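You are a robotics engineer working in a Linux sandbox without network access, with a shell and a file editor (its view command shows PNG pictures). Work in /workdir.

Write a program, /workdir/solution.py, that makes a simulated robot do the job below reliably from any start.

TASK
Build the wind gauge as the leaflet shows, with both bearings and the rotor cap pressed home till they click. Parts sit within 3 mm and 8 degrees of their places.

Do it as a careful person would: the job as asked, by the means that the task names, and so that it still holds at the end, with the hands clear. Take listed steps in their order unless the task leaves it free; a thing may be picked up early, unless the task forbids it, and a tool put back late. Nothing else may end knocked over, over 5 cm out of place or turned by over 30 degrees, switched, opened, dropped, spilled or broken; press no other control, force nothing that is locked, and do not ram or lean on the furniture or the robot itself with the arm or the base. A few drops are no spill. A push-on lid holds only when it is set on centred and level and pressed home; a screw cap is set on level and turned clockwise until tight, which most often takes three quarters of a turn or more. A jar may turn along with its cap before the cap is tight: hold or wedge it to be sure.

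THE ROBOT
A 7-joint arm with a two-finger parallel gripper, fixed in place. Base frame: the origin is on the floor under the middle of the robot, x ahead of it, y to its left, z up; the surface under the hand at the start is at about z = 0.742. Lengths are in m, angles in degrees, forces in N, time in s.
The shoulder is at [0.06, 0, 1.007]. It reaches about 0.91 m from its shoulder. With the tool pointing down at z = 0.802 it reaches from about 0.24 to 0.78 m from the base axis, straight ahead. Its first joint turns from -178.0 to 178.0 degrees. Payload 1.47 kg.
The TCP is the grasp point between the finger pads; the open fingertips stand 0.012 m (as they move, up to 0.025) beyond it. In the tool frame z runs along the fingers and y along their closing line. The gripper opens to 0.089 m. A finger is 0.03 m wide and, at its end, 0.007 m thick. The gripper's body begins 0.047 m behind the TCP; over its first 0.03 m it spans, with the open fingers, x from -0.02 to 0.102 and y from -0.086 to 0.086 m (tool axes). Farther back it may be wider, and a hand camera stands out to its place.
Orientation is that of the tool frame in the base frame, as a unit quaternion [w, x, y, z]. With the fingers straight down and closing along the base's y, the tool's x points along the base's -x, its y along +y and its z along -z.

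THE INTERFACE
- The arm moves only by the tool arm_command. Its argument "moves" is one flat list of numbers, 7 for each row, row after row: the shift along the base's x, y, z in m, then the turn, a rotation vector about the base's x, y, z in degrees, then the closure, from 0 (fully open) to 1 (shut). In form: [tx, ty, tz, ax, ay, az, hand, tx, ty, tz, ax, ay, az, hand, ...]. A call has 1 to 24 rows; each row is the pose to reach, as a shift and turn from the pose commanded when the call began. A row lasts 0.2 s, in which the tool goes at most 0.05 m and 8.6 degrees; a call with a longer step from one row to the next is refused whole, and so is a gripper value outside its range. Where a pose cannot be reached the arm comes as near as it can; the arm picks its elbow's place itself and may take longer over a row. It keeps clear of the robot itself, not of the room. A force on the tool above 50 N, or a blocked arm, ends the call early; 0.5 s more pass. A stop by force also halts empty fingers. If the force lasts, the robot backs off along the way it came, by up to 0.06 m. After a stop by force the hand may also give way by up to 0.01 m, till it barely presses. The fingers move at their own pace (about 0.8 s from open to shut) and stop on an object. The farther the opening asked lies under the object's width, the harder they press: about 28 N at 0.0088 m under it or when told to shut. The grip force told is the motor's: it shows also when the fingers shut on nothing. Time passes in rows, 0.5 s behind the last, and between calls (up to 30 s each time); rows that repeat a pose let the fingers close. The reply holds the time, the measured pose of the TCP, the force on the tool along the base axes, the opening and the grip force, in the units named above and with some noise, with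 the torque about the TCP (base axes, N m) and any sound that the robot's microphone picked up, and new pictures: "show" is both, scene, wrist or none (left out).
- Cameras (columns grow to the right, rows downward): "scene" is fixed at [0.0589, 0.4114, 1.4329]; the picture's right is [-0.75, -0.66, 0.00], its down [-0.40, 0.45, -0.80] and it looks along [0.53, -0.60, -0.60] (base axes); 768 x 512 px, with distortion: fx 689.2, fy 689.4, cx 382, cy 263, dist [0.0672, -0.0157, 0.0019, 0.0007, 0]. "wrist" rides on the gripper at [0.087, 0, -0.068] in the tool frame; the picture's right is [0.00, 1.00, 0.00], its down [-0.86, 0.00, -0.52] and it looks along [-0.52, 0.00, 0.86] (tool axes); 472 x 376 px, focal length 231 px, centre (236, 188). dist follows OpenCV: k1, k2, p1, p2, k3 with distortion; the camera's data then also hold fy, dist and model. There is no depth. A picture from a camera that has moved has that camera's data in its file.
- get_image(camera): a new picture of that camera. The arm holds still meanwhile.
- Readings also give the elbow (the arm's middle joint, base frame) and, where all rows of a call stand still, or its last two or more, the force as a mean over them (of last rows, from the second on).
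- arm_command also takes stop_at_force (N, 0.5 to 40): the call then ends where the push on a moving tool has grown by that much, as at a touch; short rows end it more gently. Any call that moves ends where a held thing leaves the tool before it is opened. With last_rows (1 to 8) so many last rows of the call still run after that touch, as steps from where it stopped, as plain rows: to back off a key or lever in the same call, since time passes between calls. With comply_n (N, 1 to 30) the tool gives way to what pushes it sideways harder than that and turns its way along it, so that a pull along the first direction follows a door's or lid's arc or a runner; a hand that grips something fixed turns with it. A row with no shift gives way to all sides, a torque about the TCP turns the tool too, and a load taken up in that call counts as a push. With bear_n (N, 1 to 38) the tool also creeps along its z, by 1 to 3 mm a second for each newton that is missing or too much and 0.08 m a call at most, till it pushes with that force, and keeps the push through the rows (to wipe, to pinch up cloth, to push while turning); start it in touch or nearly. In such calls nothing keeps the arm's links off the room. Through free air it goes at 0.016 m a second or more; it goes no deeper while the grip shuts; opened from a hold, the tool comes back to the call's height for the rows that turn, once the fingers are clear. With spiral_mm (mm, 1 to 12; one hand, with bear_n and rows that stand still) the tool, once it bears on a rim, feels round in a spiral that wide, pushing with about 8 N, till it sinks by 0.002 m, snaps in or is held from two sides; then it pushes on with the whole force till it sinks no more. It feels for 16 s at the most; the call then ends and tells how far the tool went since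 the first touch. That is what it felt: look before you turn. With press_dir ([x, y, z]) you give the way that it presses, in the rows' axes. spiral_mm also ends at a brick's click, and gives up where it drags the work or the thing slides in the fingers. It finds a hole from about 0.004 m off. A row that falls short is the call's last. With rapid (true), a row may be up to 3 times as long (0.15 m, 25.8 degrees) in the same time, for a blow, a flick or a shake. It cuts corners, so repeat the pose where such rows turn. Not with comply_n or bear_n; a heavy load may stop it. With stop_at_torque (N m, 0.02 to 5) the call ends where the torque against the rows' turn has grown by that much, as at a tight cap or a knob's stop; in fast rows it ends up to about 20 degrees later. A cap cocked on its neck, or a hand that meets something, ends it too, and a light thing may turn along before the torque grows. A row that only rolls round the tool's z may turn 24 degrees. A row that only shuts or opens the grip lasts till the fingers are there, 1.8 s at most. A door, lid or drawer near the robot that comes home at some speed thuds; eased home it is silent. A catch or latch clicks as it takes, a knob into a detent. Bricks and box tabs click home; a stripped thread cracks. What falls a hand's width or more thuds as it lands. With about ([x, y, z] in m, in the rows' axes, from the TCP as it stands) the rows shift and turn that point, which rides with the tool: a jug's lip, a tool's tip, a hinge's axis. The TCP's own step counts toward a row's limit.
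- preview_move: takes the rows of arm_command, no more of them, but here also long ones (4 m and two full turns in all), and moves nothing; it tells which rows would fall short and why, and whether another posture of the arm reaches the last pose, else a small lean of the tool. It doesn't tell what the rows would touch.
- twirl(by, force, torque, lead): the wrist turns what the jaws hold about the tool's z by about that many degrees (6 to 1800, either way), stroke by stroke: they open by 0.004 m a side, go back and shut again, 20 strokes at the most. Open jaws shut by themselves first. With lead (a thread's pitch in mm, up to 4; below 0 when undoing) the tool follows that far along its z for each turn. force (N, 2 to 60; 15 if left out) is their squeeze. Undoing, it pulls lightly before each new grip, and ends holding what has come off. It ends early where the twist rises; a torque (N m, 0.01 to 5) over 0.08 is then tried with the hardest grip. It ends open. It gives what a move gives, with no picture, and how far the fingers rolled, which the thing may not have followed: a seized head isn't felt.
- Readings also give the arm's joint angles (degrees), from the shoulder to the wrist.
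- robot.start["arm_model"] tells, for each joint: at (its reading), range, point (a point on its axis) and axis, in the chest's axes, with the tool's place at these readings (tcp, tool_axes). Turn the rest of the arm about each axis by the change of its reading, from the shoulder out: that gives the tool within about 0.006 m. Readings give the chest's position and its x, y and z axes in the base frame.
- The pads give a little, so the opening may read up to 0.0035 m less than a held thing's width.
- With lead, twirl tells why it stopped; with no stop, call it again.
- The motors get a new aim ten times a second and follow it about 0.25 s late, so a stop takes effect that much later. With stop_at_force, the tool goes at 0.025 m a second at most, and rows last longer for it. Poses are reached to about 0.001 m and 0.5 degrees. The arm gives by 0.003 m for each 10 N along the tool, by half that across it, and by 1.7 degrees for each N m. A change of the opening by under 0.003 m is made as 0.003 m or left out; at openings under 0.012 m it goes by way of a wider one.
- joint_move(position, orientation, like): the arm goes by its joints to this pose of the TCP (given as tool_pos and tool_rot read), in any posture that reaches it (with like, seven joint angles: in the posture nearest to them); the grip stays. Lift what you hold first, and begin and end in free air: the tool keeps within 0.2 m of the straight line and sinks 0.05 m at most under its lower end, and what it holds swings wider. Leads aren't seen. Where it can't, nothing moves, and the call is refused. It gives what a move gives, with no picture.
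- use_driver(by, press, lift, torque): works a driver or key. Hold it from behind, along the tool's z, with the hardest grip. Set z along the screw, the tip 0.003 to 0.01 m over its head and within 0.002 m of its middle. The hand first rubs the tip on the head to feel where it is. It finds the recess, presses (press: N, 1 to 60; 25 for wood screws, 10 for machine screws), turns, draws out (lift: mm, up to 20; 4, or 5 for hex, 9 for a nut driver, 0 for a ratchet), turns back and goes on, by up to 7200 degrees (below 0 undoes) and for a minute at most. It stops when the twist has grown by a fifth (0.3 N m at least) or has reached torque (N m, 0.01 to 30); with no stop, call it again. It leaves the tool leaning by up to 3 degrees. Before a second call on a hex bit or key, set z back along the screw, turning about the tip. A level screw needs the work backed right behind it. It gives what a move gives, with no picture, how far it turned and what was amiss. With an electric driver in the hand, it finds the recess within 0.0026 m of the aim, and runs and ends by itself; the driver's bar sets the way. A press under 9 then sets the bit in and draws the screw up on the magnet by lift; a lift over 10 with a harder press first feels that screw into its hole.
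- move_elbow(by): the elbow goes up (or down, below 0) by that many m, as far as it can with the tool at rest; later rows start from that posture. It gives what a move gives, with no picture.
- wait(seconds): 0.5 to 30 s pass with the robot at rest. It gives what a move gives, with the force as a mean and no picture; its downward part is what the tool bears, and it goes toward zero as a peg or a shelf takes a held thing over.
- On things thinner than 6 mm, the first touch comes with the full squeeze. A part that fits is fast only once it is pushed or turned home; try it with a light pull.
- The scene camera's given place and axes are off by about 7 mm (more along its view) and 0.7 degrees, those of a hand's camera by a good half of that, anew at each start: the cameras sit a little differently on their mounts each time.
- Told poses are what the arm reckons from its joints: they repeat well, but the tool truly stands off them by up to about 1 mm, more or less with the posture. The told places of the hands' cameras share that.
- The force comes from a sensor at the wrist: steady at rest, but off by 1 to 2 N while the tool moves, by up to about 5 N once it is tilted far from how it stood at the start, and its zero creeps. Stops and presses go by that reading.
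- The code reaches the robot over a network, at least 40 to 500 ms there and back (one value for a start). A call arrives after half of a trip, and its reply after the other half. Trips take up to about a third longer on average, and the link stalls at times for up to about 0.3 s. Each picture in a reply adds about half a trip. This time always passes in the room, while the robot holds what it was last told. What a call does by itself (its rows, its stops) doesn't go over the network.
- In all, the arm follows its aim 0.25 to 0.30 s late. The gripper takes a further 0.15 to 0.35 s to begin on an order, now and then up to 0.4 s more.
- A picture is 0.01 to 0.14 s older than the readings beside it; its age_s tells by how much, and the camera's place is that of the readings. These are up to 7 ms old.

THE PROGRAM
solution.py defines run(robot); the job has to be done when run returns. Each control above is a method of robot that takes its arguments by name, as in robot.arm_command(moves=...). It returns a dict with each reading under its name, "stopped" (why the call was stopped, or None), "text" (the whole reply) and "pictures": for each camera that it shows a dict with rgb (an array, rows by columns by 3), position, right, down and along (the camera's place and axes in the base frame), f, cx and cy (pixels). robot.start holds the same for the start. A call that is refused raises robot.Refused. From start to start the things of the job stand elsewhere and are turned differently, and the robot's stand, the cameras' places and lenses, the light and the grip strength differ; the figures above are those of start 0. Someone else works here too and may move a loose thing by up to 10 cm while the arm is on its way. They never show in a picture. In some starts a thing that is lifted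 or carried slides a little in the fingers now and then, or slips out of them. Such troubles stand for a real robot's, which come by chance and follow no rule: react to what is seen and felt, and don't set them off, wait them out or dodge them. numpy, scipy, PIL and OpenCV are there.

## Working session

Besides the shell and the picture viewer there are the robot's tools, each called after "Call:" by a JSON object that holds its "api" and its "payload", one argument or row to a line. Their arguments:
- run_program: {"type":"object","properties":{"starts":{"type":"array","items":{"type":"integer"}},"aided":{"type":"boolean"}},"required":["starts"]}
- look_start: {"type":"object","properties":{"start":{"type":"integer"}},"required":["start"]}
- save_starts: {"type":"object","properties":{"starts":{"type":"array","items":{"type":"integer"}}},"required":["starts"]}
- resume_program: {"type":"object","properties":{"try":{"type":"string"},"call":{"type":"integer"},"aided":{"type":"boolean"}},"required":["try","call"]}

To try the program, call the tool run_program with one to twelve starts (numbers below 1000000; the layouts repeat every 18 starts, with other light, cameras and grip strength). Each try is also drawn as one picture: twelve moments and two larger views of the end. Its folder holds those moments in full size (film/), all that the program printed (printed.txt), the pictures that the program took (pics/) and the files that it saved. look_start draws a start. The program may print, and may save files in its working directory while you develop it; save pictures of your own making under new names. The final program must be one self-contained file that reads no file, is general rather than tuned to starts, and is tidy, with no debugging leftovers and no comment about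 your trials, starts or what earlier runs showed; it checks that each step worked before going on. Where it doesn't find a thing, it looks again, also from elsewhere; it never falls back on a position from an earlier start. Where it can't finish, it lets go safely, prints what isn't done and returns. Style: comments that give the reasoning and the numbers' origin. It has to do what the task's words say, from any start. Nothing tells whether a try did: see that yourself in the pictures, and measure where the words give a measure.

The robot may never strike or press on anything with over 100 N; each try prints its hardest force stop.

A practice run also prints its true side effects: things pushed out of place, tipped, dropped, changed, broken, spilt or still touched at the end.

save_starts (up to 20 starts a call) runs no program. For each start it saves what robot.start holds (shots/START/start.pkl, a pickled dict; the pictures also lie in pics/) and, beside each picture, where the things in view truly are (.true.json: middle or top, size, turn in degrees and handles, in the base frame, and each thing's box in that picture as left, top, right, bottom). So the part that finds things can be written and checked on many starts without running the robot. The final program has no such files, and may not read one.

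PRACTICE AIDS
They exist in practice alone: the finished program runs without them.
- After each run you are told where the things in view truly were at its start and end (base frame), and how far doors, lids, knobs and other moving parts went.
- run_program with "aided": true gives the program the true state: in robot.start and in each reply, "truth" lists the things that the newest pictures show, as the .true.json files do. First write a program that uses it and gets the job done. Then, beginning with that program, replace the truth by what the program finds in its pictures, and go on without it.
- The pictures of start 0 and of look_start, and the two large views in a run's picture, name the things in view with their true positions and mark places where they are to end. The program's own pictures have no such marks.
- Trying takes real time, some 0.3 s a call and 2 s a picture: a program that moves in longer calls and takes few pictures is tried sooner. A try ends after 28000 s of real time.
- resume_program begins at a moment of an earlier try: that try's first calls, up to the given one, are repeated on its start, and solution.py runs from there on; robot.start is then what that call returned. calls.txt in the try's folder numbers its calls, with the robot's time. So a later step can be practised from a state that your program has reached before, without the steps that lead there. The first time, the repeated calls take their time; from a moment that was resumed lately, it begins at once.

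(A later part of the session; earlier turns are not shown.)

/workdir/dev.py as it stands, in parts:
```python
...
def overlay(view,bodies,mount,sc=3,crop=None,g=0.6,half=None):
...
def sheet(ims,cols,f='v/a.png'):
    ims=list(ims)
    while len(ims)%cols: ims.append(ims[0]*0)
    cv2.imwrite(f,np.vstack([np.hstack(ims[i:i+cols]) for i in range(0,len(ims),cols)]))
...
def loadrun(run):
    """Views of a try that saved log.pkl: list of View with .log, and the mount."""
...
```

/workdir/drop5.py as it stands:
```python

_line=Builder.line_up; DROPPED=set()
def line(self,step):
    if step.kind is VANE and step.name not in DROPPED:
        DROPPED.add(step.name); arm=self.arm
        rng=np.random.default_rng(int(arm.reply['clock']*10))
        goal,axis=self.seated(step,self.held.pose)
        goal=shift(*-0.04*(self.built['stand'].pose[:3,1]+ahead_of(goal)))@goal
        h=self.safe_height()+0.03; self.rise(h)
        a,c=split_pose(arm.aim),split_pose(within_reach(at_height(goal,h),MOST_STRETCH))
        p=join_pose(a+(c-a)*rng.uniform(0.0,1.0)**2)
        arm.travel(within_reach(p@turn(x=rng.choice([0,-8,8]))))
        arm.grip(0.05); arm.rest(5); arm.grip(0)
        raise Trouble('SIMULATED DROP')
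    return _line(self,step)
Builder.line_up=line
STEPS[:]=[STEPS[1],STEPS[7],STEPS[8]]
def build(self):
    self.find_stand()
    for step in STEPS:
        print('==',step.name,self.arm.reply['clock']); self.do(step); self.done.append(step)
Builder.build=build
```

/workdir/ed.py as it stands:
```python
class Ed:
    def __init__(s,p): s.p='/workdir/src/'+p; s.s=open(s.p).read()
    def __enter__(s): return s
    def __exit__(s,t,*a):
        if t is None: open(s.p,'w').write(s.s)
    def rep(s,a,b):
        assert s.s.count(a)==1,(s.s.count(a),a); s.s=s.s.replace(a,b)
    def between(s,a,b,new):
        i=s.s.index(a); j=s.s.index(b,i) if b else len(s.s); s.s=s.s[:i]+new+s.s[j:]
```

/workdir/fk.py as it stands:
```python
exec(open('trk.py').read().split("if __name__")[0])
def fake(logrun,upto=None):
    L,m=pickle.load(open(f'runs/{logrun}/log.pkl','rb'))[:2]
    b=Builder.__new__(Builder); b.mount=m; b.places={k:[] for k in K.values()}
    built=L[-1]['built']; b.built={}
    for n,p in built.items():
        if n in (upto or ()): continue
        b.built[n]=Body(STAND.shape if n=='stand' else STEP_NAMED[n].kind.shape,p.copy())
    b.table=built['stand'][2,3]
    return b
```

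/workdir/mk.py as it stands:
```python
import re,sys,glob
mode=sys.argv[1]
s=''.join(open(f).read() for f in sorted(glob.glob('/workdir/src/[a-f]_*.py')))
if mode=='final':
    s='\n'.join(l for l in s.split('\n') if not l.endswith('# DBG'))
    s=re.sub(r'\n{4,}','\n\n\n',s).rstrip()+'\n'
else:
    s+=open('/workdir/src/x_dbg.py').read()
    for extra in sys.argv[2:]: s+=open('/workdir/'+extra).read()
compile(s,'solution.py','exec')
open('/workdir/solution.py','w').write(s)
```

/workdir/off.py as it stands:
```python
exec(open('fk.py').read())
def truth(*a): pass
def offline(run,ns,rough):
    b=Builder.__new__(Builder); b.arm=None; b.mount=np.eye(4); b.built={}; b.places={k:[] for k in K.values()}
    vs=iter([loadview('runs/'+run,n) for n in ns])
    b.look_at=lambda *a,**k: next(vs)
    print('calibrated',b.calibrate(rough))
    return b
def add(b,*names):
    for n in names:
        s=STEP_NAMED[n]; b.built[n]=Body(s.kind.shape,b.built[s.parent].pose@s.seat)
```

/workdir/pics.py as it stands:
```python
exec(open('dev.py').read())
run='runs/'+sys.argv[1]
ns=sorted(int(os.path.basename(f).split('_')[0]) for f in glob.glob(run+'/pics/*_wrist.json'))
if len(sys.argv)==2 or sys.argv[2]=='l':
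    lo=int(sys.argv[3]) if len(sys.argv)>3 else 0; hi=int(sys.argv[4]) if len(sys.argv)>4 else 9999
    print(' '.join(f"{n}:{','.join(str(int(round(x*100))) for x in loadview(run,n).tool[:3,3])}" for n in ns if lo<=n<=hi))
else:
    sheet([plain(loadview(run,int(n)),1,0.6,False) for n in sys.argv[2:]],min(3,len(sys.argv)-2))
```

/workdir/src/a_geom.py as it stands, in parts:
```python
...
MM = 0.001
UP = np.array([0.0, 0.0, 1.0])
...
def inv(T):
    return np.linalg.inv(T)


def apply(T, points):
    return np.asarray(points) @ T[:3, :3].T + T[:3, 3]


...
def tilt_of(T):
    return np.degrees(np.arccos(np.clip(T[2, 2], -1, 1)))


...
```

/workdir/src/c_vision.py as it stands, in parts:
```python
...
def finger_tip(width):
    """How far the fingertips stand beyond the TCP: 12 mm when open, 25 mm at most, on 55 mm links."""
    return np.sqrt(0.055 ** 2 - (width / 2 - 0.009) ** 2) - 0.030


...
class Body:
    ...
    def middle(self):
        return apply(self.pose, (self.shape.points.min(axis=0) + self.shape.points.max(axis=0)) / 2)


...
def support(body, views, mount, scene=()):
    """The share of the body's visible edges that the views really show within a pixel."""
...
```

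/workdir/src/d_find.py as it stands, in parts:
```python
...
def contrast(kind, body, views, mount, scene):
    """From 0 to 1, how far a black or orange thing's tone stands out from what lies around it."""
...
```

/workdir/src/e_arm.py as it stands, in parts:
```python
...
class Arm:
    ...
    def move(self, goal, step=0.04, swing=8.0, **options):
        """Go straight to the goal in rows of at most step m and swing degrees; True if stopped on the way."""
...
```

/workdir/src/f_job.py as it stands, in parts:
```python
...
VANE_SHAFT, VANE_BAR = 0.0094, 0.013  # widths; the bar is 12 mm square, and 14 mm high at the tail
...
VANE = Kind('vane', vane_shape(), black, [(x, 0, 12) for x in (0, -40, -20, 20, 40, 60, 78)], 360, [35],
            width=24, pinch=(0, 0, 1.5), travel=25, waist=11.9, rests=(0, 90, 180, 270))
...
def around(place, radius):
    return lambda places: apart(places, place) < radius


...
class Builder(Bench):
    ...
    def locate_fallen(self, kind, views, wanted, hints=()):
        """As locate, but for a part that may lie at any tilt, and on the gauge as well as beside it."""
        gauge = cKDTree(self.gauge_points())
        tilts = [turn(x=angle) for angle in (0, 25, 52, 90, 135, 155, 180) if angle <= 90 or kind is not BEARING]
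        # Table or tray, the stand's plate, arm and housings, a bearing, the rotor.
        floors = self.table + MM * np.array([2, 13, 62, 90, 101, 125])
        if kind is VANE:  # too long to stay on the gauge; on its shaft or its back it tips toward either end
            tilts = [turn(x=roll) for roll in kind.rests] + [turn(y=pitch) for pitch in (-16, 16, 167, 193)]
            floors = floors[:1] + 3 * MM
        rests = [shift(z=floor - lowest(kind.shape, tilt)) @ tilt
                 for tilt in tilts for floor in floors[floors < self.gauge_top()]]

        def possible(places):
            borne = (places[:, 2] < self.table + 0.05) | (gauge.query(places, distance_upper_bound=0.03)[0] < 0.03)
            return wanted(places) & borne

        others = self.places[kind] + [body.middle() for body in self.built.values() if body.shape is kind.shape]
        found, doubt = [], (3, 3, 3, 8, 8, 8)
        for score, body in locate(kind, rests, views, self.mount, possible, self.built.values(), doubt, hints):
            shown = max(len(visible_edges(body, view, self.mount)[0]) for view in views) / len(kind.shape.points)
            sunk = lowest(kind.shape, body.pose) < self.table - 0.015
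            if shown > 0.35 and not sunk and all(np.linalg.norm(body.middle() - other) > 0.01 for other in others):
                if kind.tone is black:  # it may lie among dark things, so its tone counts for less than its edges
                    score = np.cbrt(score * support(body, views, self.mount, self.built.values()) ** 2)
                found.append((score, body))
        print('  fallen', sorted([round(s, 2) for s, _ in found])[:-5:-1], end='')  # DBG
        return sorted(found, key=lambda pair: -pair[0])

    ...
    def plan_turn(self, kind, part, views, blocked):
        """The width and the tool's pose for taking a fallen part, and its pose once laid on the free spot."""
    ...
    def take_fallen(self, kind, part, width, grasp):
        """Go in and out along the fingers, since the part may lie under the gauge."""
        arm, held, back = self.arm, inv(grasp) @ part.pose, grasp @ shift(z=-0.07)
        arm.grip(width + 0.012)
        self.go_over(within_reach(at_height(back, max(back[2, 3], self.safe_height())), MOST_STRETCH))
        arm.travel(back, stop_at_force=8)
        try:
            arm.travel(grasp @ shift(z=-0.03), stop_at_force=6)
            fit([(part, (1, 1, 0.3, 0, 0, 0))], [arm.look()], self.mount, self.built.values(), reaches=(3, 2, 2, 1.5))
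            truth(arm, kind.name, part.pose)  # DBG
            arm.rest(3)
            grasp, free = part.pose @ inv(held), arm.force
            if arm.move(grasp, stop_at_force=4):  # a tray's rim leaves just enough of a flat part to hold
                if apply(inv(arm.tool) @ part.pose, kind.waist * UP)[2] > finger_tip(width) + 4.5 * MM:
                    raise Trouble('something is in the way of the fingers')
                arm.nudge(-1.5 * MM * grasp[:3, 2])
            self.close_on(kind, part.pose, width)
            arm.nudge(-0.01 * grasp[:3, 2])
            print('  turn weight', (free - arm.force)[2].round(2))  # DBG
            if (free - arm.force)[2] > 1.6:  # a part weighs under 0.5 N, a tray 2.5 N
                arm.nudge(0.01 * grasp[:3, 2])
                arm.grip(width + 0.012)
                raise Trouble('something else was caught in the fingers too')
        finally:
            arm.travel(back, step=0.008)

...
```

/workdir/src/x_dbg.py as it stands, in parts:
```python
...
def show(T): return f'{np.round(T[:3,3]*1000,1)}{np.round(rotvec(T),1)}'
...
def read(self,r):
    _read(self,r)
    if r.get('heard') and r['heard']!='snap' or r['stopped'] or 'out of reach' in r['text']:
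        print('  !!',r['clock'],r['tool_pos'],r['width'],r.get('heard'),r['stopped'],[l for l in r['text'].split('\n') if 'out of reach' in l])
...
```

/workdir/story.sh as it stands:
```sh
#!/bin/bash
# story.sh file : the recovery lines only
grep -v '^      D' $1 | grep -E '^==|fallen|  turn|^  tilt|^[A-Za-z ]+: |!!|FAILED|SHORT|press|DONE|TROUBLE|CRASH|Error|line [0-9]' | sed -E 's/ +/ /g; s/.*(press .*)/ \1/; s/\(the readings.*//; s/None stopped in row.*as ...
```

```bash
cd /workdir; for s in 103 104 106 109; do echo "### $s"; ./story.sh runs/052_start$s/printed.txt 110; done
```

```text
### 103
== vane bearing 69.0| press [ 0. 1. 31.] ['snap'] [-0.4 0.1 -3. ]
== vane 158.3|vane: SIMULATED DROP.| stand 0.79 4 [0.3 0.3] f0.49, 0.27 f0.49, 0.14 f0.6, 0.55 f0.47, 0.13 f0.38, 0.14 f0.25, 0.17 f0.5, 0.5 f0.26|Not done: vane, fin.|DONE 1096.6|
### 104
== vane bearing 67.3| press [-1. 0. 25.] ['snap'] [ 0.1 -0.7 -2.7]
== vane 160.1|vane: SIMULATED DROP.| stand 0.72 3 [ 0.5 -0.2] f0.57, 0.31 f0.57, 0.16 T tilt 92 err [0.3 0.1 0.3] -4.4| tilt 92 [0.352 0.009 0.015]| turn 78 9 [-11. -31. -26.] [-24. 17. 9.] 90| !! 347.1 [0.6721, -0.5173, 0.8072] 0.022 touch|Picking up the vane: something is in the way of the fingers.| stand 0.7 2 [ 0.3 -0.1] f0.59, 0.31 f0.62, 0.15 T tilt 92 err [-0.3 0.1 -0. ] -3.9| tilt 92 [0.354 0.013 0.015]| turn 172 9 [-15. -39. -26.] [-22. 17. 12.] 90| !! 423.6 [0.6703, -0.5166, 0.7981] 0.0217 touch|Picking up the vane: the fingers did not close on the vane.| stand 0.76 2 [0.2 0.4] f0.57, 0.37 f0.57, 0.16 T tilt 92 err [0.1 0.1 0. ] -4.1| tilt 92 [0.368 0.02 0.015]| turn 91 9 [-17. -38. -29.] [-22. 17. 7.] 90| !! 505.3 [0.6823, -0.5325, 0.791] 0.0217 touch|Picking up the vane: the fingers did not close on the vane.| stand 0.73 2 [-0.1 0.1] f0.58, 0.58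 f0.58, 0.19 T tilt 92 err [-0.3 1.1 -0.5] -4.4| tilt 91 [0.354 0.023 0.015]| turn 73 9 [-11. -29. -28.] [-24. 17. 14.] 90| !! 587.5 [0.687, -0.5213, 0.8005] 0.0217 touch|Picking up the vane: the fingers did not close on the vane.| stand 0.83 2 [-0.1 -0.1] f0.55, 0.34 f0.55, 0.21 T tilt 92 err [-0.3 1.1 -0. ] -4.7| tilt 91 [0.355 0.025 0.015]| turn 162 9 [-16. -39. -28.] [-22. 16. 12.] 90| !! 671.1 [0.6895, -0.5221, 0.7957] 0.0213 touch|Picking up the vane: the fingers did not close on the vane.| stand 0.87 2 [-0.1 0.2] f0.55, 0.32 f0.57, 0.18 T tilt 92 err [ 0.2 0.7 -0.5] -4.9| tilt 92 [0.36 0.034 0.015]| turn 83 9 [-15. -39. -27.] [-22. 17. 12.] 90| !! 753.6 [0.6991, -0.5276, 0.7944] 0.0217 touch|Picking up the vane: the fingers did not close on the vane.| stand 0.87 2 [ 0.2 -0.3] f0.55, 0.29 f0.55, 0.21 T tilt 92 err [ 0.5 0.8 -0.3] -4.7| tilt 92 [0.365 0.042 0.015]| turn 175 9 [-16. -39. -28.] [-22. 16. 12.] 90| !! 838.2 [0.7041, -0.5344, 0.7948] 0.0213 touch|Picking up the vane: the fingers did not close on the vane.| stand 0.83 2 [-0.2 0.1] f0.53, 0.36 f0.58, 0.24 T tilt 92 err [-0.3 0.8 -0.1] -4.3| tilt 92 [0.369 0.048 0.015]| turn 271 9 [-15. -39. -28.] [-22. 17. 12.] 90| !! 922.2 [0.7084, -0.5377, 0.7952] 0.0217 touch|Picking up the vane: the fingers did not close on the vane.| stand 0.84 2 [-0.2 -0.2] f0.51, 0.34 f0.58, 0.19 T tilt 92 err [-0.7 0.7 0.1] -4.2| tilt 92 [0.37 0.052 0.015]|Stopped: the fingers cannot get at the vane.|Not done: vane, fin.|DONE 992.9|
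### 106
== vane bearing 74.4| press [-2. -0. 16.] ['snap'] [ 0.1 -1.2 -3.3]
== vane 163.1|vane: SIMULATED DROP.| stand 0.73 4 [0.4 0.2] f0.69, 0.3 f0.68, 0.15 T tilt 88 err [-0.3 0.4 0. ] -5.0| tilt 89 [0.268 0.036 0.015]| turn 47 9 [5. 1. 5.] [-21. 16. 17.] 90| turn weight 0.51| stand 0.73 4 [-0.3 -0.1] f0.71, 0.38 f0.75, 0.2 T tilt 92 err [-0. -0.4 -0.5] -3.9| tilt 91 [ 0.016 -0.177 0.011]| turn 12 13 [-20. -4. 99.] [40. 16. 7.] 0| turn weight 0.57| !! 508.3 [0.4788, 0.1052, 0.9716] 0.0 thud stopped in row 12: the held thing left the tool; the commanded pos|vane: the part slipped out of the fingers.| stand 0.72 4 [0.7 0.5] f0.55, 0.44 f0.76, 0.19 T tilt 92 err [-0.2 -0.4 -0.6] -3.7| tilt 92 [ 0.031 -0.135 0.011]| turn 21 13 [ 1. -4. 46.] [44. 16. 20.] 0| turn weight 0.72
== fin 926.4|Not done: fin.|DONE 1119.3|
### 109
== vane bearing 68.7| press [-1. 0. 22.] ['snap'] [-0.2 -0.4 -2.4]
== vane 149.8|vane: SIMULATED DROP.| stand 0.65 3 [ 0.6 -0.2] f0.63, 0.31 f0.64, 0.13 T tilt 92 err [ 0.5 -0.5 0. ] -4.2| tilt 92 [ 0.312 -0.011 0.015]| turn 23 13 [-8. -2. 91.] [42. 16. 13.] 0| turn weight 0.76| FAILED [-0.7 -1. 24.2]F[-0.3 0.2 3.2]| FAILED [-0.2 0.5 25.1]F[0.1 0.3 4.3]| FAILED [-0.9 0.2 25.3]F[0.3 0.3 4.3]
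== fin 742.5|Stopped: no upright fin was found.|Not done: fin.|DONE 946.5|
```

```bash
cd /workdir && grep -E '^==|tail fin|vane:|turn |FAILED|fin:' runs/052_start109/printed.txt | cut -c1-140; echo; grep -E '^==|tail fin|vane:|turn |FAILED|fin:' runs/052_start106/printed.txt | cut -c1-140; echo; awk '/SIMULATED/,0' runs/052_start103/printed.txt | grep -v '^ *\.$' | grep -vE 'scoop|hub|cap' | cut -c1-400; python3 pics.py 052_start103 l 100 300
```

```text
== vane bearing 68.7
== vane 149.8
vane: SIMULATED DROP.
      D tail fin [0.483, -0.477, 0.748] -49.0 90
  turn 23 13 [-8. -2. 91.] [42. 16. 13.] 0
  turn weight 0.76
  FAILED  . . . [-0.9 -1.  24.4]F[-0.2  0.2  1.7] [-0.8 -1.  24.3]F[-0.7  0.6  3.6] [-0.8 -1.  24.3]F[-0.4  0.4  3.4] [-0.7 -1.  24.2]F[-0.4
  FAILED  . . . [-0.2  0.3 25.4]F[-0.4  0.4  2.1] [-0.1  0.6 25.2]F[-1.   0.9  4.4] [-0.   0.5 25.2]F[-1.2  0.9  4.8] [ 0.1  0.5 25.1]F[-1. 
  FAILED  . . . [-0.6  0.2 25.6]F[-0.4  0.4  3. ] [-0.5  0.3 25.3]F[-1.   0.8  4.7] [-0.5  0.3 25.3]F[-0.9  0.7  4.7] [-0.5  0.2 25.3]F[-0.8
== fin 742.5

== vane bearing 74.4
== vane 163.1
vane: SIMULATED DROP.
      D tail fin [0.646, -0.168, 0.74] -51.0 90
  turn 47 9 [5. 1. 5.] [-21.  16.  17.] 90
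  turn weight 0.51
  turn 12 13 [-20.  -4.  99.] [40. 16.  7.] 0
  turn weight 0.57
vane: the part slipped out of the fingers.
      D tail fin [0.646, -0.168, 0.74] -52.0 90
  turn 21 13 [ 1. -4. 46.] [44. 16. 20.] 0
  turn weight 0.72
== fin 926.4

vane: SIMULATED DROP.
      D wind gauge arm [0.701, 0.07, 0.784] -75.0 0
      D wind vane [0.764, -0.183, 0.754] -84.0 92
      D tail fin [0.724, -0.199, 0.778] -82.0 0
      D sealed bearing [0.652, -0.19, 0.749] -82.0 0
      D sealed bearing [0.728, -0.036, 0.832] -61.0 0
      D vane parts tray [0.732, -0.218, 0.755] -82.0 0
   stand 0.74 2 [0.4 0.1]   best [-2.  -1.1 -0.1] [-1.  -0.1 -8. ] 0.17  result [ 1.1  0.1 -0.8][-0.1 -1.8 -7.7] 0.09  T tilt 92 err [-34.9 142.8  83.3] 0.9
   stand 0.79 4 [0.3 0.3]  fallen [0.49, 0.27, 0.27, 0.24]  fallen [0.49, 0.14]  fallen [0.6, 0.55, 0.44, 0.43]  fallen [0.47, 0.13]  fallen [0.38, 0.14]  fallen [0.25, 0.17]  fallen [0.5, 0.5, 0.49, 0.49]  fallen [0.26]  fallen [0.25]  fallen [0.21]  fallen [0.57, 0.52, 0.45, 0.44]  fallen [0.49, 0.16, 0.15]  fallen [0.37, 0.15]  fallen [0.14]  fallen [0.41, 0.32, 0.31, 0.26]  fallen [0.36, 0.29]
Not done: vane, fin.
DONE 1096.6
115:76,-12,93 117:71,-28,93 122:80,-20,87 125:80,-20,80 129:80,-20,80 138:78,-19,95 144:72,-3,93 146:74,-5,93 150:72,-21,88 154:72,-21,88 159:74,-16,88 163:74,-16,88 167:59,24,106 169:63,-8,106 171:50,-37,106 175:72,-21,88 179:72,-21,88 183:73,-17,88 188:73,-16,88 194:65,3,88 198:69,3,88 203:69,8,88 207:65,8,88 213:60,-22,88 217:63,-23,88 221:64,-20,88 226:61,-18,88 229:35,-30,106 232:47,-6,106 234:42,21,106 238:69,-14,88 242:73,-15,88 246:74,-11,88 252:70,-10,88 259:59,-21,88 265:63,-22,88 269:65,-18,88 273:61,-17,88 279:69,-28,88 283:69,-28,88 287:71,-26,88 291:71,-25,88 295:69,20,106 297:70,-16,106 299:61,-36,106
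```

View /workdir/runs/052_start109/film.png

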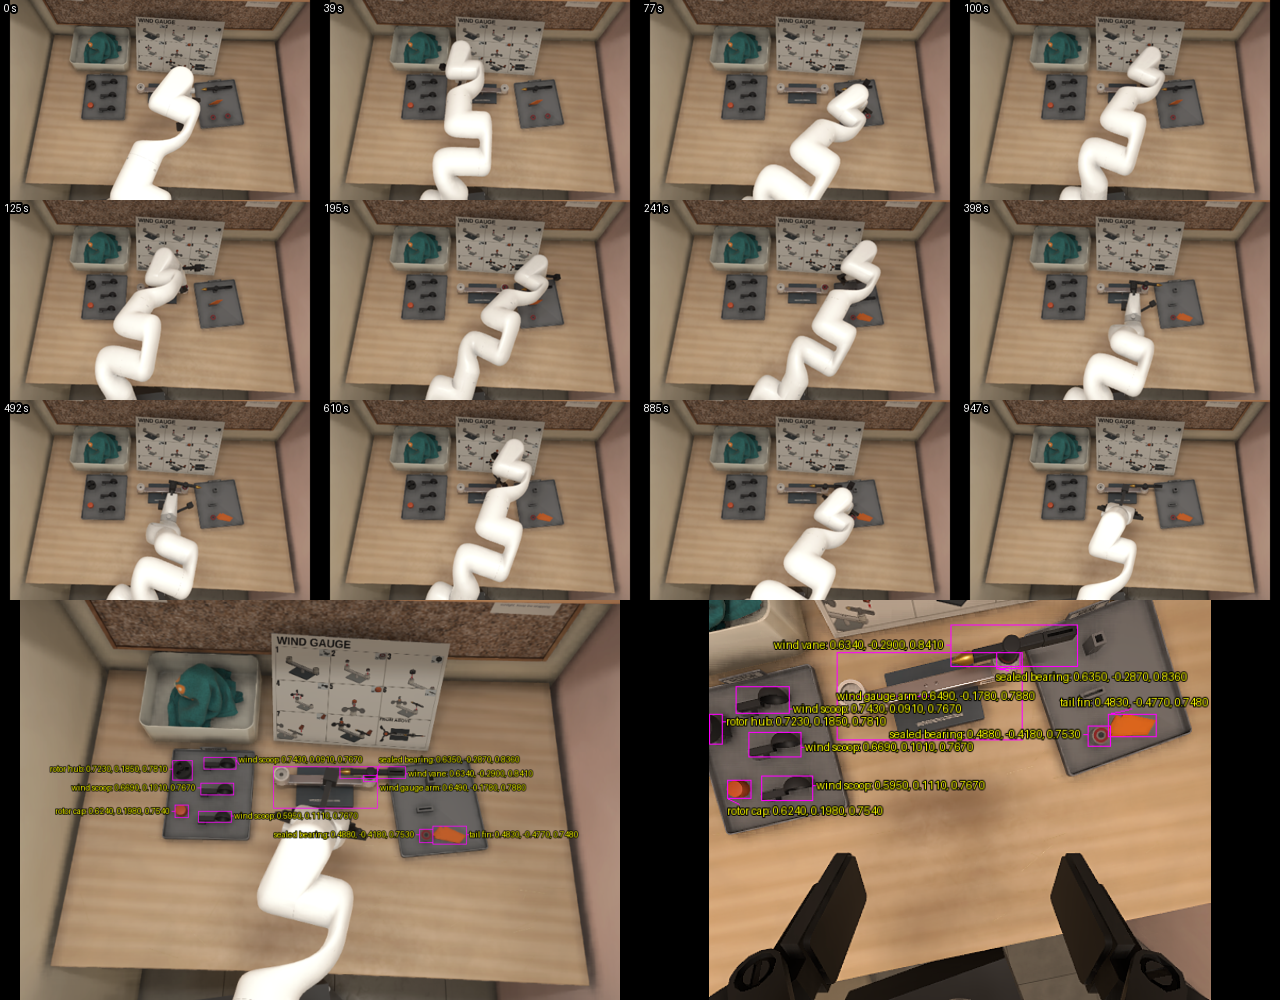

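```bash
cd /workdir && cat > stats.py <<'E'
import glob,pickle,re,collections,numpy as np,os
slips=collections.defaultdict(set); full=set()
for d in sorted(glob.glob('runs/*')):
    f=d+'/printed.txt'
    if not os.path.exists(f): continue
    s=open(f).read(); st=int(d.split('start')[1].split('_')[0])
    if 'SIMULATED' in s: continue
    if 'All parts' in s or 'Not done' in s: full.add(st)
    for m in re.finditer(r'^([a-z ]+): the part slipped out',s,re.M): slips[m.group(1)].add(st)
print(len(full)); 
for k,v in slips.items(): print(k,sorted(v))
sl=collections.defaultdict(dict); cnt=collections.Counter()
for d in sorted(glob.glob('runs/*/log.pkl')):
    try: L=pickle.load(open(d,'rb'))[0]
    except Exception: continue
    st=int(d.split('start')[1].split('/')[0].split('_')[0])
    if 'SIMULATED' in open(d[:-7]+'printed.txt').read(): continue
    h0=None
    for l in L:
        if not isinstance(l,dict) or 'kind' not in l: continue
        cnt[l.get('what')]+=1
print(cnt)
E
python3 stats.py; grep -n 'inhand\|DBG' src/f_job.py | cut -c1-170 | head -40
```

```text
88
vane bearing [14, 322, 331, 351, 363, 367, 368]
cap [148]
rotor bearing [16, 228, 342, 357, 369]
vane [317, 324, 368]
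fin [325]
Counter({'over': 1494, 'grip': 676, 'lift': 103})
263:            print('  tip', arm.reply['joint angles'])  # DBG
330:            print('stand', [round(s, 2) for s, _ in found])  # DBG
354:            print('mount', show(mount), 'stand', show(stand.pose), np.round(scores, 2)); truth(self.arm, 'arm', stand.pose)  # DBG
377:        print('  ', name, round(score, 2), len(telling), ((body.pose - self.built[name].pose)[:2, 3] / MM).round(1), end='')  # DBG
410:        print('  respin', name, round(yaw_of(whole.pose @ inv(pose)), 1), round(support(whole, views, self.mount), 2))  # DBG
435:                print('  places', [round(s, 2) for s, _ in found])  # DBG
444:                print('  found', [round(s, 2) for s, _ in found[:5]], end='')  # DBG
485:                print('  grasp', round(side), lean, [round(stretch(e), 3) for e in ends], [round(self.clearance(WRIST, e), 3) for e in ends])  # DBG
502:        inhand(self, kind, self.held, arm.look(), 'grip')  # DBG
508:        truth(arm, kind.name, part.pose)  # DBG
523:            print('  near', round(likeness(kind, part, views[-1:], self.mount), 2), end=''); truth(arm, kind.name, part.pose)  # DBG
551:        inhand(self, kind, self.held, view, 'over')  # DBG
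583:        out = ''  # DBG
591:            out += f' {np.round(miss / MM, 1)}F{force.round(1)}' if np.linalg.norm(force) > 1.2 else ' .'  # DBG
593:                print('  in', out)  # DBG
604:        print('  FAILED' if left > min(kind.travel / 2, 5 * MM) else '  SHORT', out)  # DBG
619:            print('  slot', (arm.force - free).round(1), end='')  # DBG
678:        print('  result', show(off), round(score, 2), end=''); truth(self.arm, step.kind.name, part.pose)  # DBG
719:        print('  press', force.round(0), arm.sounds, ((arm.tool - start)[:3, 3] / MM).round(1))  # DBG
751:        print('  fallen', sorted([round(s, 2) for s, _ in found])[:-5:-1], end='')  # DBG
774:                    truth(self.arm, kind.name, part.pose); print('  tilt', round(tilt_of(part.pose)), apply(inv(self.built['stand'].pose), part.middle()).round(3))  #
807:                print('  turn', round(cost), round(width * 1000), split_pose(grasp)[3:].round(), (apply(inv(grasp), part.middle()) / MM).round(), round(tilt_of(laid))
820:            truth(arm, kind.name, part.pose)  # DBG
829:            print('  turn weight', (free - arm.force)[2].round(2))  # DBG
910:                dump(self)  # DBG
941:            print('  true up', step.name, round(off, 1), [round(support(b, views, self.mount, self.built.values()), 2) for b in self.family(step.name)])  # DBG
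959:            print('==', step.name, self.arm.reply['clock'])  # DBG
```

```bash
cd /workdir && cat > stats2.py <<'E'
import glob,pickle,collections,numpy as np
sl=collections.defaultdict(list); n=collections.Counter(); seen=set()
for d in sorted(glob.glob('runs/*/log.pkl'),reverse=True):
    try: L=pickle.load(open(d,'rb'))[0]
    except Exception: continue
    st=int(d.split('start')[1].split('/')[0].split('_')[0])
    if 'SIMULATED' in open(d[:-7]+'printed.txt').read() or st in seen: continue
    cur=None; any_=False
    for l in L:
        if not isinstance(l,dict) or 'kind' not in l or not l.get('truth'): continue
        ts=[t for t in l['truth'] if t['name'].endswith(l['kind'])]
        if not ts: continue
        T=l['tool']; t=min(ts,key=lambda t:np.linalg.norm(T[:3,3]-t['centre']))
        p=T[:3,:3].T@(t['centre']-T[:3,3])
        if l['what']=='grip': cur=[l['kind'],p,0,st]; sl[l['kind']].append(cur); any_=True
        elif cur and cur[0]==l['kind']: cur[2]=max(cur[2],np.linalg.norm(p-cur[1])*1000)
    if any_: seen.add(st)
for k,v in sl.items(): print(k,len(v),sorted((round(c[2]),c[3]) for c in v if c[2]>2.5))
E
python3 stats2.py
```

```text
vane 68 [(3, 3), (3, 231), (3, 327), (3, 340), (6, 225), (12, 158)]
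fin 74 [(3, 17), (4, 239), (4, 327), (4, 340), (5, 324), (5, 331), (6, 217)]
bearing 131 [(4, 16), (5, 155)]
hub 61 [(4, 155)]
scoop 171 [(3, 3), (3, 3), (3, 110), (3, 144), (3, 212), (3, 220), (3, 231), (3, 239), (3, 324), (3, 340), (3, 343), (3, 346), (4, 343), (5, 110), (5, 234)]
cap 61 [(4, 220), (5, 236)]
```

```bash
cd /workdir && cat > t103.py <<'E'
exec(open('off.py').read())
b=fake('052_start103'); b.arm=None
vs,m=loadrun('runs/052_start103'); vs=[v for v in vs if v.n in (150,154,159,163)]
f=b.locate_fallen(VANE,vs,around(np.array([0.764,-0.183,0]),0.1))
for s,p in f[:2]: print(s,show(p.pose),tilt_of(p.pose),p.middle(),[round(support(p,[v],m),2) for v in vs],contrast(VANE,p,vs,m,()))
part=f[0][1]
try: b.plan_turn(VANE,part,vs,[])
except Hopeless as e: print(e)
sheet([overlay(v,[part],b.mount,3,crop=part.middle(),half=100) for v in vs[1:3]],2)
E
python3 t103.py
```

```text
  fallen [0.49, 0.27, 0.17, 0.13]0.4867589195658246 [ 760.28 -181.19  754.57] [ 76.22 -65.27 -67.32] 92.46909331255029 [ 0.7658 -0.1972  0.7536] [0.54, 0.61, 0.66, 0.6] 0.5368754999917951
0.2705976740117754 [ 729.77 -125.85  758.09] [-92.23  -7.92   6.18] 92.50817225595824 [ 0.7467 -0.1273  0.7585] [0.19, 0.37, 0.19, 0.43] 0.7485012635786752
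  turn 28 13 [  4.  -2. -85.] [ 51. -16.  20.] 90
```

View /workdir/v/a.png

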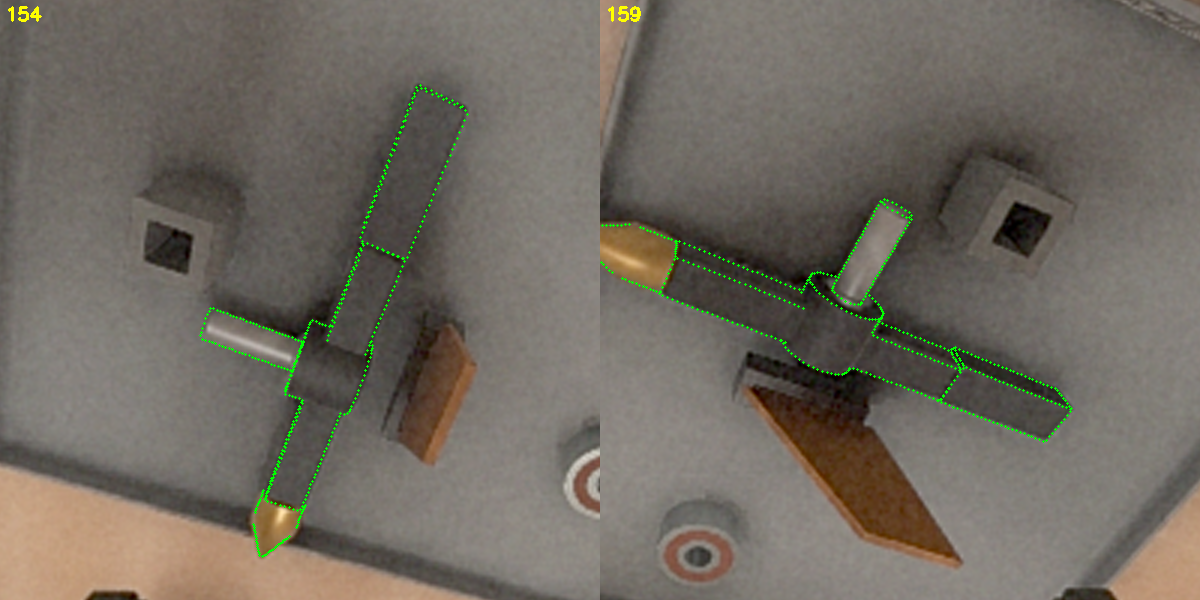

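```bash
cd /workdir && cat > e2.py <<'E'
from ed import Ed
with Ed('f_job.py') as e:
    e.rep('''                    score = np.cbrt(score * support(body, views, self.mount, self.built.values()) ** 2)
''','''                    score /= 0.7 if kind is VANE else 1  # the most that its bright shaft and nose allow
                    score = np.cbrt(score * support(body, views, self.mount, self.built.values()) ** 2)
''')
    e.rep('''            if arm.move(grasp, stop_at_force=4):  # a tray's rim leaves just enough of a flat part to hold
                if apply(inv(arm.tool) @ part.pose, kind.waist * UP)[2] > finger_tip(width) + 4.5 * MM:
''','''            if arm.move(grasp, stop_at_force=4):  # a tray's rim leaves just enough of a flat part to hold
                short = apply(inv(arm.tool) @ part.pose, kind.waist * UP)[2] - finger_tip(width)
                if short > 4.5 * MM or width == VANE_SHAFT:
''')
E
PYTHONPATH=. python3 e2.py && python3 mk.py debug drop5.py && python3 t103.py
```

```text
  fallen [0.55, 0.3, 0.2, 0.15]0.5482112014480297 [ 760.28 -181.19  754.57] [ 76.22 -65.27 -67.32] 92.46909331255029 [ 0.7658 -0.1972  0.7536] [0.54, 0.61, 0.66, 0.6] 0.5368754999917951
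0.30476005680873197 [ 729.77 -125.85  758.09] [-92.23  -7.92   6.18] 92.50817225595824 [ 0.7467 -0.1273  0.7585] [0.19, 0.37, 0.19, 0.43] 0.7485012635786752
  turn 28 13 [  4.  -2. -85.] [ 51. -16.  20.] 90
```

Call:
{"api": "run_program", "payload": {
  "starts": [103,112,113,114,115,116,117],
  "aided": true
}}

```text
start 103: the program ran to its end; ended at 940 s after 407 calls; force stops 0; side effects: none; picture: runs/053_start103/film.png
truly, at the start (base frame, m): wind gauge arm middle [0.701, 0.07, 0.784], turned -75.0 degrees; rotor hub middle [0.631, 0.434, 0.778], turned -75.0 degrees; wind scoop middle [0.686, 0.355, 0.763], turned -75.0 degrees; wind scoop middle [0.613, 0.336, 0.763], turned -75.0 degrees; wind scoop middle [0.541, 0.317, 0.763], turned -75.0 degrees; wind vane middle [0.8, -0.206, 0.77], turned -82.0 degrees; tail fin middle [0.724, -0.199, 0.778], turned -82.0 degrees; sealed bearing middle [0.652, -0.19, 0.749], turned -82.0 degrees; sealed bearing middle [0.663, -0.264, 0.749], turned -82.0 degrees; rotor cap middle [0.534, 0.409, 0.75], turned -75.0 degrees; vane parts tray middle [0.732, -0.219, 0.755], turned -82.0 degrees
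truly, at the end (base frame, m): wind gauge arm middle [0.701, 0.07, 0.784], turned -75.0 degrees; rotor hub middle [0.631, 0.434, 0.778], turned -75.0 degrees; wind scoop middle [0.686, 0.355, 0.763], turned -75.0 degrees; wind scoop middle [0.613, 0.336, 0.763], turned -75.0 degrees; wind scoop middle [0.541, 0.317, 0.763], turned -75.0 degrees; wind vane middle [0.729, -0.039, 0.837], turned -72.0 degrees; tail fin middle [0.752, -0.106, 0.88], turned -72.0 degrees; sealed bearing middle [0.652, -0.19, 0.749], turned -82.0 degrees; sealed bearing middle [0.728, -0.036, 0.832], turned -61.0 degrees; rotor cap middle [0.534, 0.409, 0.75], turned -75.0 degrees
                                                                                                                                                                                                                                                                                                                                                                                                                                                                                                                                                                                                                                                                                                                                                                                                                                                                                                                                                                                                                                                                                                                                                                                                                                                                                                                                                                                                                                                                                                                                                                                                                                                                                                                                                                                                 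                                                                                                                                                                                                                                                                                                                                                                                                                                                                                                                                                                                                                                                                                                                                                                                                 .

start 112: the program ran to its end; ended at 1822 s after 726 calls; force stops 0; side effects: none; picture: runs/053_start112/film.png
truly, at the start (base frame, m): wind gauge arm middle [0.682, -0.003, 0.792], turned -88.0 degrees; rotor hub middle [0.695, 0.368, 0.785], turned -88.0 degrees; wind scoop middle [0.73, 0.278, 0.771], turned -88.0 degrees; wind scoop middle [0.655, 0.276, 0.771], turned -88.0 degrees; wind scoop middle [0.58, 0.273, 0.771], turned -88.0 degrees; wind vane middle [0.725, -0.288, 0.778], turned -91.0 degrees; tail fin middle [0.651, -0.269, 0.786], turned -91.0 degrees; sealed bearing middle [0.581, -0.248, 0.757], turned -91.0 degrees; sealed bearing middle [0.58, -0.323, 0.757], turned -91.0 degrees; rotor cap middle [0.595, 0.365, 0.758], turned -88.0 degrees; vane parts tray middle [0.655, -0.29, 0.763], turned -91.0 degrees
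truly, at the end (base frame, m): wind gauge arm middle [0.682, -0.003, 0.792], turned -88.0 degrees; rotor hub middle [0.695, 0.368, 0.785], turned -88.0 degrees; wind scoop middle [0.73, 0.278, 0.771], turned -88.0 degrees; wind scoop middle [0.655, 0.276, 0.771], turned -88.0 degrees; wind scoop middle [0.58, 0.273, 0.771], turned -88.0 degrees; wind vane middle [0.685, -0.115, 0.845], turned -88.0 degrees; tail fin middle [0.687, -0.187, 0.886], turned -89.0 degrees; sealed bearing middle [0.581, -0.248, 0.757], turned -91.0 degrees; sealed bearing middle [0.685, -0.113, 0.84], turned -69.0 degrees; rotor cap middle [0.595, 0.365, 0.758], turned -88.0 degrees
                                                                                                                                                                                                                                                                                                                                                                                                                                                                                                                                                                                                                                                                                                                                                                                                                                                                                                                                                                                                                                                                                                                                                                                                                                                                                                                                                                                                                                                                                                                                                                                                                                                                                                                                                                                               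                                                                                                                                                                                                                                                                                                                                                                                                                                                                                                                                                                                                                                                                                                                                                                                                   .

start 113: the program ran to its end; ended at 816 s after 295 calls; force stops 0; side effects: none; picture: runs/053_start113/film.png
truly, at the start (base frame, m): wind gauge arm middle [0.709, -0.061, 0.788], turned -87.0 degrees; rotor hub middle [0.714, 0.31, 0.781], turned -87.0 degrees; wind scoop middle [0.751, 0.221, 0.767], turned -87.0 degrees; wind scoop middle [0.676, 0.217, 0.767], turned -87.0 degrees; wind scoop middle [0.601, 0.213, 0.767], turned -87.0 degrees; wind vane middle [0.746, -0.347, 0.774], turned -93.0 degrees; tail fin middle [0.673, -0.326, 0.781], turned -93.0 degrees; sealed bearing middle [0.604, -0.302, 0.753], turned -93.0 degrees; sealed bearing middle [0.6, -0.377, 0.753], turned -93.0 degrees; rotor cap middle [0.614, 0.304, 0.754], turned -87.0 degrees
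truly, at the end (base frame, m): wind gauge arm middle [0.709, -0.061, 0.788], turned -87.0 degrees; rotor hub middle [0.714, 0.31, 0.781], turned -87.0 degrees; wind scoop middle [0.751, 0.221, 0.767], turned -87.0 degrees; wind scoop middle [0.676, 0.217, 0.767], turned -87.0 degrees; wind scoop middle [0.601, 0.213, 0.767], turned -87.0 degrees; wind vane middle [0.715, -0.173, 0.841], turned -84.0 degrees; tail fin middle [0.595, -0.347, 0.747], turned -83.0 degrees; sealed bearing middle [0.604, -0.301, 0.753], turned -93.0 degrees; sealed bearing middle [0.715, -0.171, 0.836], turned -73.0 degrees; rotor cap middle [0.614, 0.304, 0.754], turned -87.0 degrees
                                                                                                                                                                                                                                                                                                                                                                                                                                                                                                                                                                                                                                                                                                                                                                                                                                                                                                                                                                                                                                                                                                                                                                                                                                                                                                                                                                                                                                                                                                                                                                                                                                                                                                                                                                                             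                                                                                                                                                                                                                                                                                                                                                                                                                                                                                                                                                                                                                                                                                                                                                                                                     .

start 114: the program ran to its end; ended at 819 s after 405 calls; force stops 0; side effects: none; picture: runs/053_start114/film.png
truly, at the start (base frame, m): wind gauge arm middle [0.666, -0.008, 0.779], turned -89.0 degrees; rotor hub middle [0.686, 0.362, 0.772], turned -89.0 degrees; wind scoop middle [0.72, 0.272, 0.758], turned -89.0 degrees; wind scoop middle [0.645, 0.271, 0.758], turned -89.0 degrees; wind scoop middle [0.57, 0.27, 0.758], turned -89.0 degrees; wind vane middle [0.703, -0.345, 0.765], turned -97.0 degrees; tail fin middle [0.631, -0.319, 0.773], turned -97.0 degrees; sealed bearing middle [0.564, -0.29, 0.744], turned -97.0 degrees; sealed bearing middle [0.555, -0.364, 0.744], turned -97.0 degrees; rotor cap middle [0.586, 0.361, 0.745], turned -89.0 degrees; rotor parts tray middle [0.637, 0.292, 0.75], turned -89.0 degrees
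truly, at the end (base frame, m): wind gauge arm middle [0.666, -0.008, 0.779], turned -89.0 degrees; rotor hub middle [0.686, 0.362, 0.772], turned -89.0 degrees; wind scoop middle [0.72, 0.272, 0.758], turned -89.0 degrees; wind scoop middle [0.645, 0.271, 0.758], turned -89.0 degrees; wind scoop middle [0.57, 0.27, 0.758], turned -89.0 degrees; wind vane middle [0.667, -0.121, 0.832], turned -89.0 degrees; tail fin middle [0.668, -0.192, 0.874], turned -89.0 degrees; sealed bearing middle [0.564, -0.29, 0.744], turned -97.0 degrees; sealed bearing middle [0.667, -0.118, 0.827], turned -71.0 degrees; rotor cap middle [0.586, 0.361, 0.745], turned -89.0 degrees
                                                                                                                                                                                                                                                                                                                                                                                                                                                                                                                                                                                                                                                                                                                                                                                                                                                                                                                                                                                                                                                                                                                                                                                                                                                                                                                                                                                                                                                                                                                                                                                                                                                                                                                                                                                                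                                                                                                                                                                                                                                                                                                                                                                                                                                                                                                                                                                                                                                                                                                                                                                                                  .

start 115: the program ran to its end; ended at 979 s after 452 calls; force stops 0; side effects: none; picture: runs/053_start115/film.png
truly, at the start (base frame, m): wind gauge arm middle [0.661, 0.004, 0.793], turned -93.0 degrees; rotor hub middle [0.705, 0.372, 0.787], turned -93.0 degrees; wind scoop middle [0.733, 0.28, 0.772], turned -93.0 degrees; wind scoop middle [0.658, 0.284, 0.772], turned -93.0 degrees; wind scoop middle [0.583, 0.288, 0.772], turned -93.0 degrees; wind vane middle [0.69, -0.329, 0.779], turned -104.0 degrees; tail fin middle [0.622, -0.295, 0.787], turned -104.0 degrees; sealed bearing middle [0.559, -0.258, 0.758], turned -104.0 degrees; sealed bearing middle [0.541, -0.331, 0.758], turned -104.0 degrees; rotor cap middle [0.605, 0.378, 0.759], turned -93.0 degrees
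truly, at the end (base frame, m): wind gauge arm middle [0.661, 0.004, 0.793], turned -93.0 degrees; rotor hub middle [0.705, 0.372, 0.787], turned -93.0 degrees; wind scoop middle [0.733, 0.28, 0.772], turned -93.0 degrees; wind scoop middle [0.658, 0.284, 0.772], turned -93.0 degrees; wind scoop middle [0.583, 0.288, 0.772], turned -93.0 degrees; wind vane middle [0.655, -0.109, 0.847], turned -93.0 degrees; tail fin middle [0.652, -0.18, 0.888], turned -93.0 degrees; sealed bearing middle [0.559, -0.258, 0.758], turned -104.0 degrees; sealed bearing middle [0.656, -0.106, 0.841], turned -32.0 degrees; rotor cap middle [0.605, 0.378, 0.759], turned -93.0 degrees
                                                                                                                                                                                                                                                                                                                                                                                                                                                                                                                                                                                                                                                                                                                                                                                                                                                                                                                                                                                                                                                                                                                                                                                                                                                                                                                                                                                                                                                                                                                                                                                                                                                                                                                                                                                              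                                                                                                                                                                                                                                                                                                                                                                                                                                                                                                                                                                                                                                                                                                                                                                                                    .

start 116: the program ran to its end; ended at 932 s after 432 calls; force stops 0; side effects: none; picture: runs/053_start116/film.png
truly, at the start (base frame, m): wind gauge arm middle [0.692, 0.028, 0.779], turned -82.0 degrees; rotor hub middle [0.663, 0.398, 0.773], turned -82.0 degrees; wind scoop middle [0.708, 0.312, 0.758], turned -82.0 degrees; wind scoop middle [0.634, 0.302, 0.758], turned -82.0 degrees; wind scoop middle [0.56, 0.291, 0.758], turned -82.0 degrees; wind vane middle [0.775, -0.247, 0.765], turned -84.0 degrees; tail fin middle [0.699, -0.237, 0.773], turned -85.0 degrees; sealed bearing middle [0.628, -0.224, 0.744], turned -85.0 degrees; sealed bearing middle [0.635, -0.299, 0.744], turned -85.0 degrees; rotor cap middle [0.564, 0.383, 0.745], turned -82.0 degrees; rotor parts tray middle [0.624, 0.321, 0.75], turned -82.0 degrees
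truly, at the end (base frame, m): wind gauge arm middle [0.692, 0.028, 0.779], turned -82.0 degrees; rotor hub middle [0.663, 0.398, 0.773], turned -82.0 degrees; wind scoop middle [0.708, 0.312, 0.758], turned -82.0 degrees; wind scoop middle [0.634, 0.302, 0.758], turned -82.0 degrees; wind scoop middle [0.56, 0.291, 0.758], turned -82.0 degrees; wind vane middle [0.708, -0.084, 0.833], turned -82.0 degrees; tail fin middle [0.719, -0.154, 0.874], turned -82.0 degrees; sealed bearing middle [0.646, -0.282, 0.744], turned -90.0 degrees; sealed bearing middle [0.708, -0.081, 0.827], turned -64.0 degrees; rotor cap middle [0.564, 0.383, 0.745], turned -82.0 degrees
                                                                                                                                                                                                                                                                                                                                                                                                                                                                                                                                                                                                                                                                                                                                                                                                                                                                                                                                                                                                                                                                                                                                                                                                                                                                                                                                                                                                                                                                                                                                                                                                                                                                                                                                                                                              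                                                                                                                                                                                                                                                                                                                                                                                                                                                                                                                                                                                                                                                                                                                                                                                                    .

start 117: the program ran to its end; ended at 981 s after 429 calls; force stops 0; side effects: none; picture: runs/053_start117/film.png
truly, at the start (base frame, m): wind gauge arm middle [0.636, -0.283, 0.781], turned -99.0 degrees; rotor hub middle [0.721, 0.078, 0.775], turned -99.0 degrees; wind scoop middle [0.738, -0.017, 0.76], turned -99.0 degrees; wind scoop middle [0.664, -0.005, 0.76], turned -99.0 degrees; wind scoop middle [0.59, 0.007, 0.76], turned -99.0 degrees; wind vane middle [0.618, -0.568, 0.767], turned -101.0 degrees; tail fin middle [0.548, -0.537, 0.775], turned -101.0 degrees; sealed bearing middle [0.484, -0.504, 0.746], turned -101.0 degrees; sealed bearing middle [0.469, -0.577, 0.746], turned -101.0 degrees; rotor cap middle [0.622, 0.094, 0.747], turned -99.0 degrees; rotor parts tray middle [0.66, 0.017, 0.752], turned -99.0 degrees
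truly, at the end (base frame, m): wind gauge arm middle [0.636, -0.283, 0.781], turned -99.0 degrees; rotor hub middle [0.721, 0.078, 0.775], turned -99.0 degrees; wind scoop middle [0.738, -0.017, 0.76], turned -99.0 degrees; wind scoop middle [0.664, -0.005, 0.76], turned -99.0 degrees; wind scoop middle [0.59, 0.007, 0.76], turned -99.0 degrees; wind vane middle [0.618, -0.395, 0.834], turned -100.0 degrees; tail fin middle [0.605, -0.465, 0.876], turned -100.0 degrees; sealed bearing middle [0.484, -0.504, 0.746], turned -101.0 degrees; sealed bearing middle [0.618, -0.392, 0.829], turned -96.0 degrees; rotor cap middle [0.622, 0.094, 0.747], turned -99.0 degrees
                                                                                                                                                                                                                                                                                                                                                                                                                                                                                                                                                                                                                                                                                                                                                                                                                                                                                                                                                                                                                                                                                                                                                                                                                                                                                                                                                                                                                                                                                                                                                                                                                                                                                                                                                                                           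                                                                                                                                                                                                                                                                                                                                                                                                                                                                                                                                                                                                                                                                                                                                                                                                       .
```

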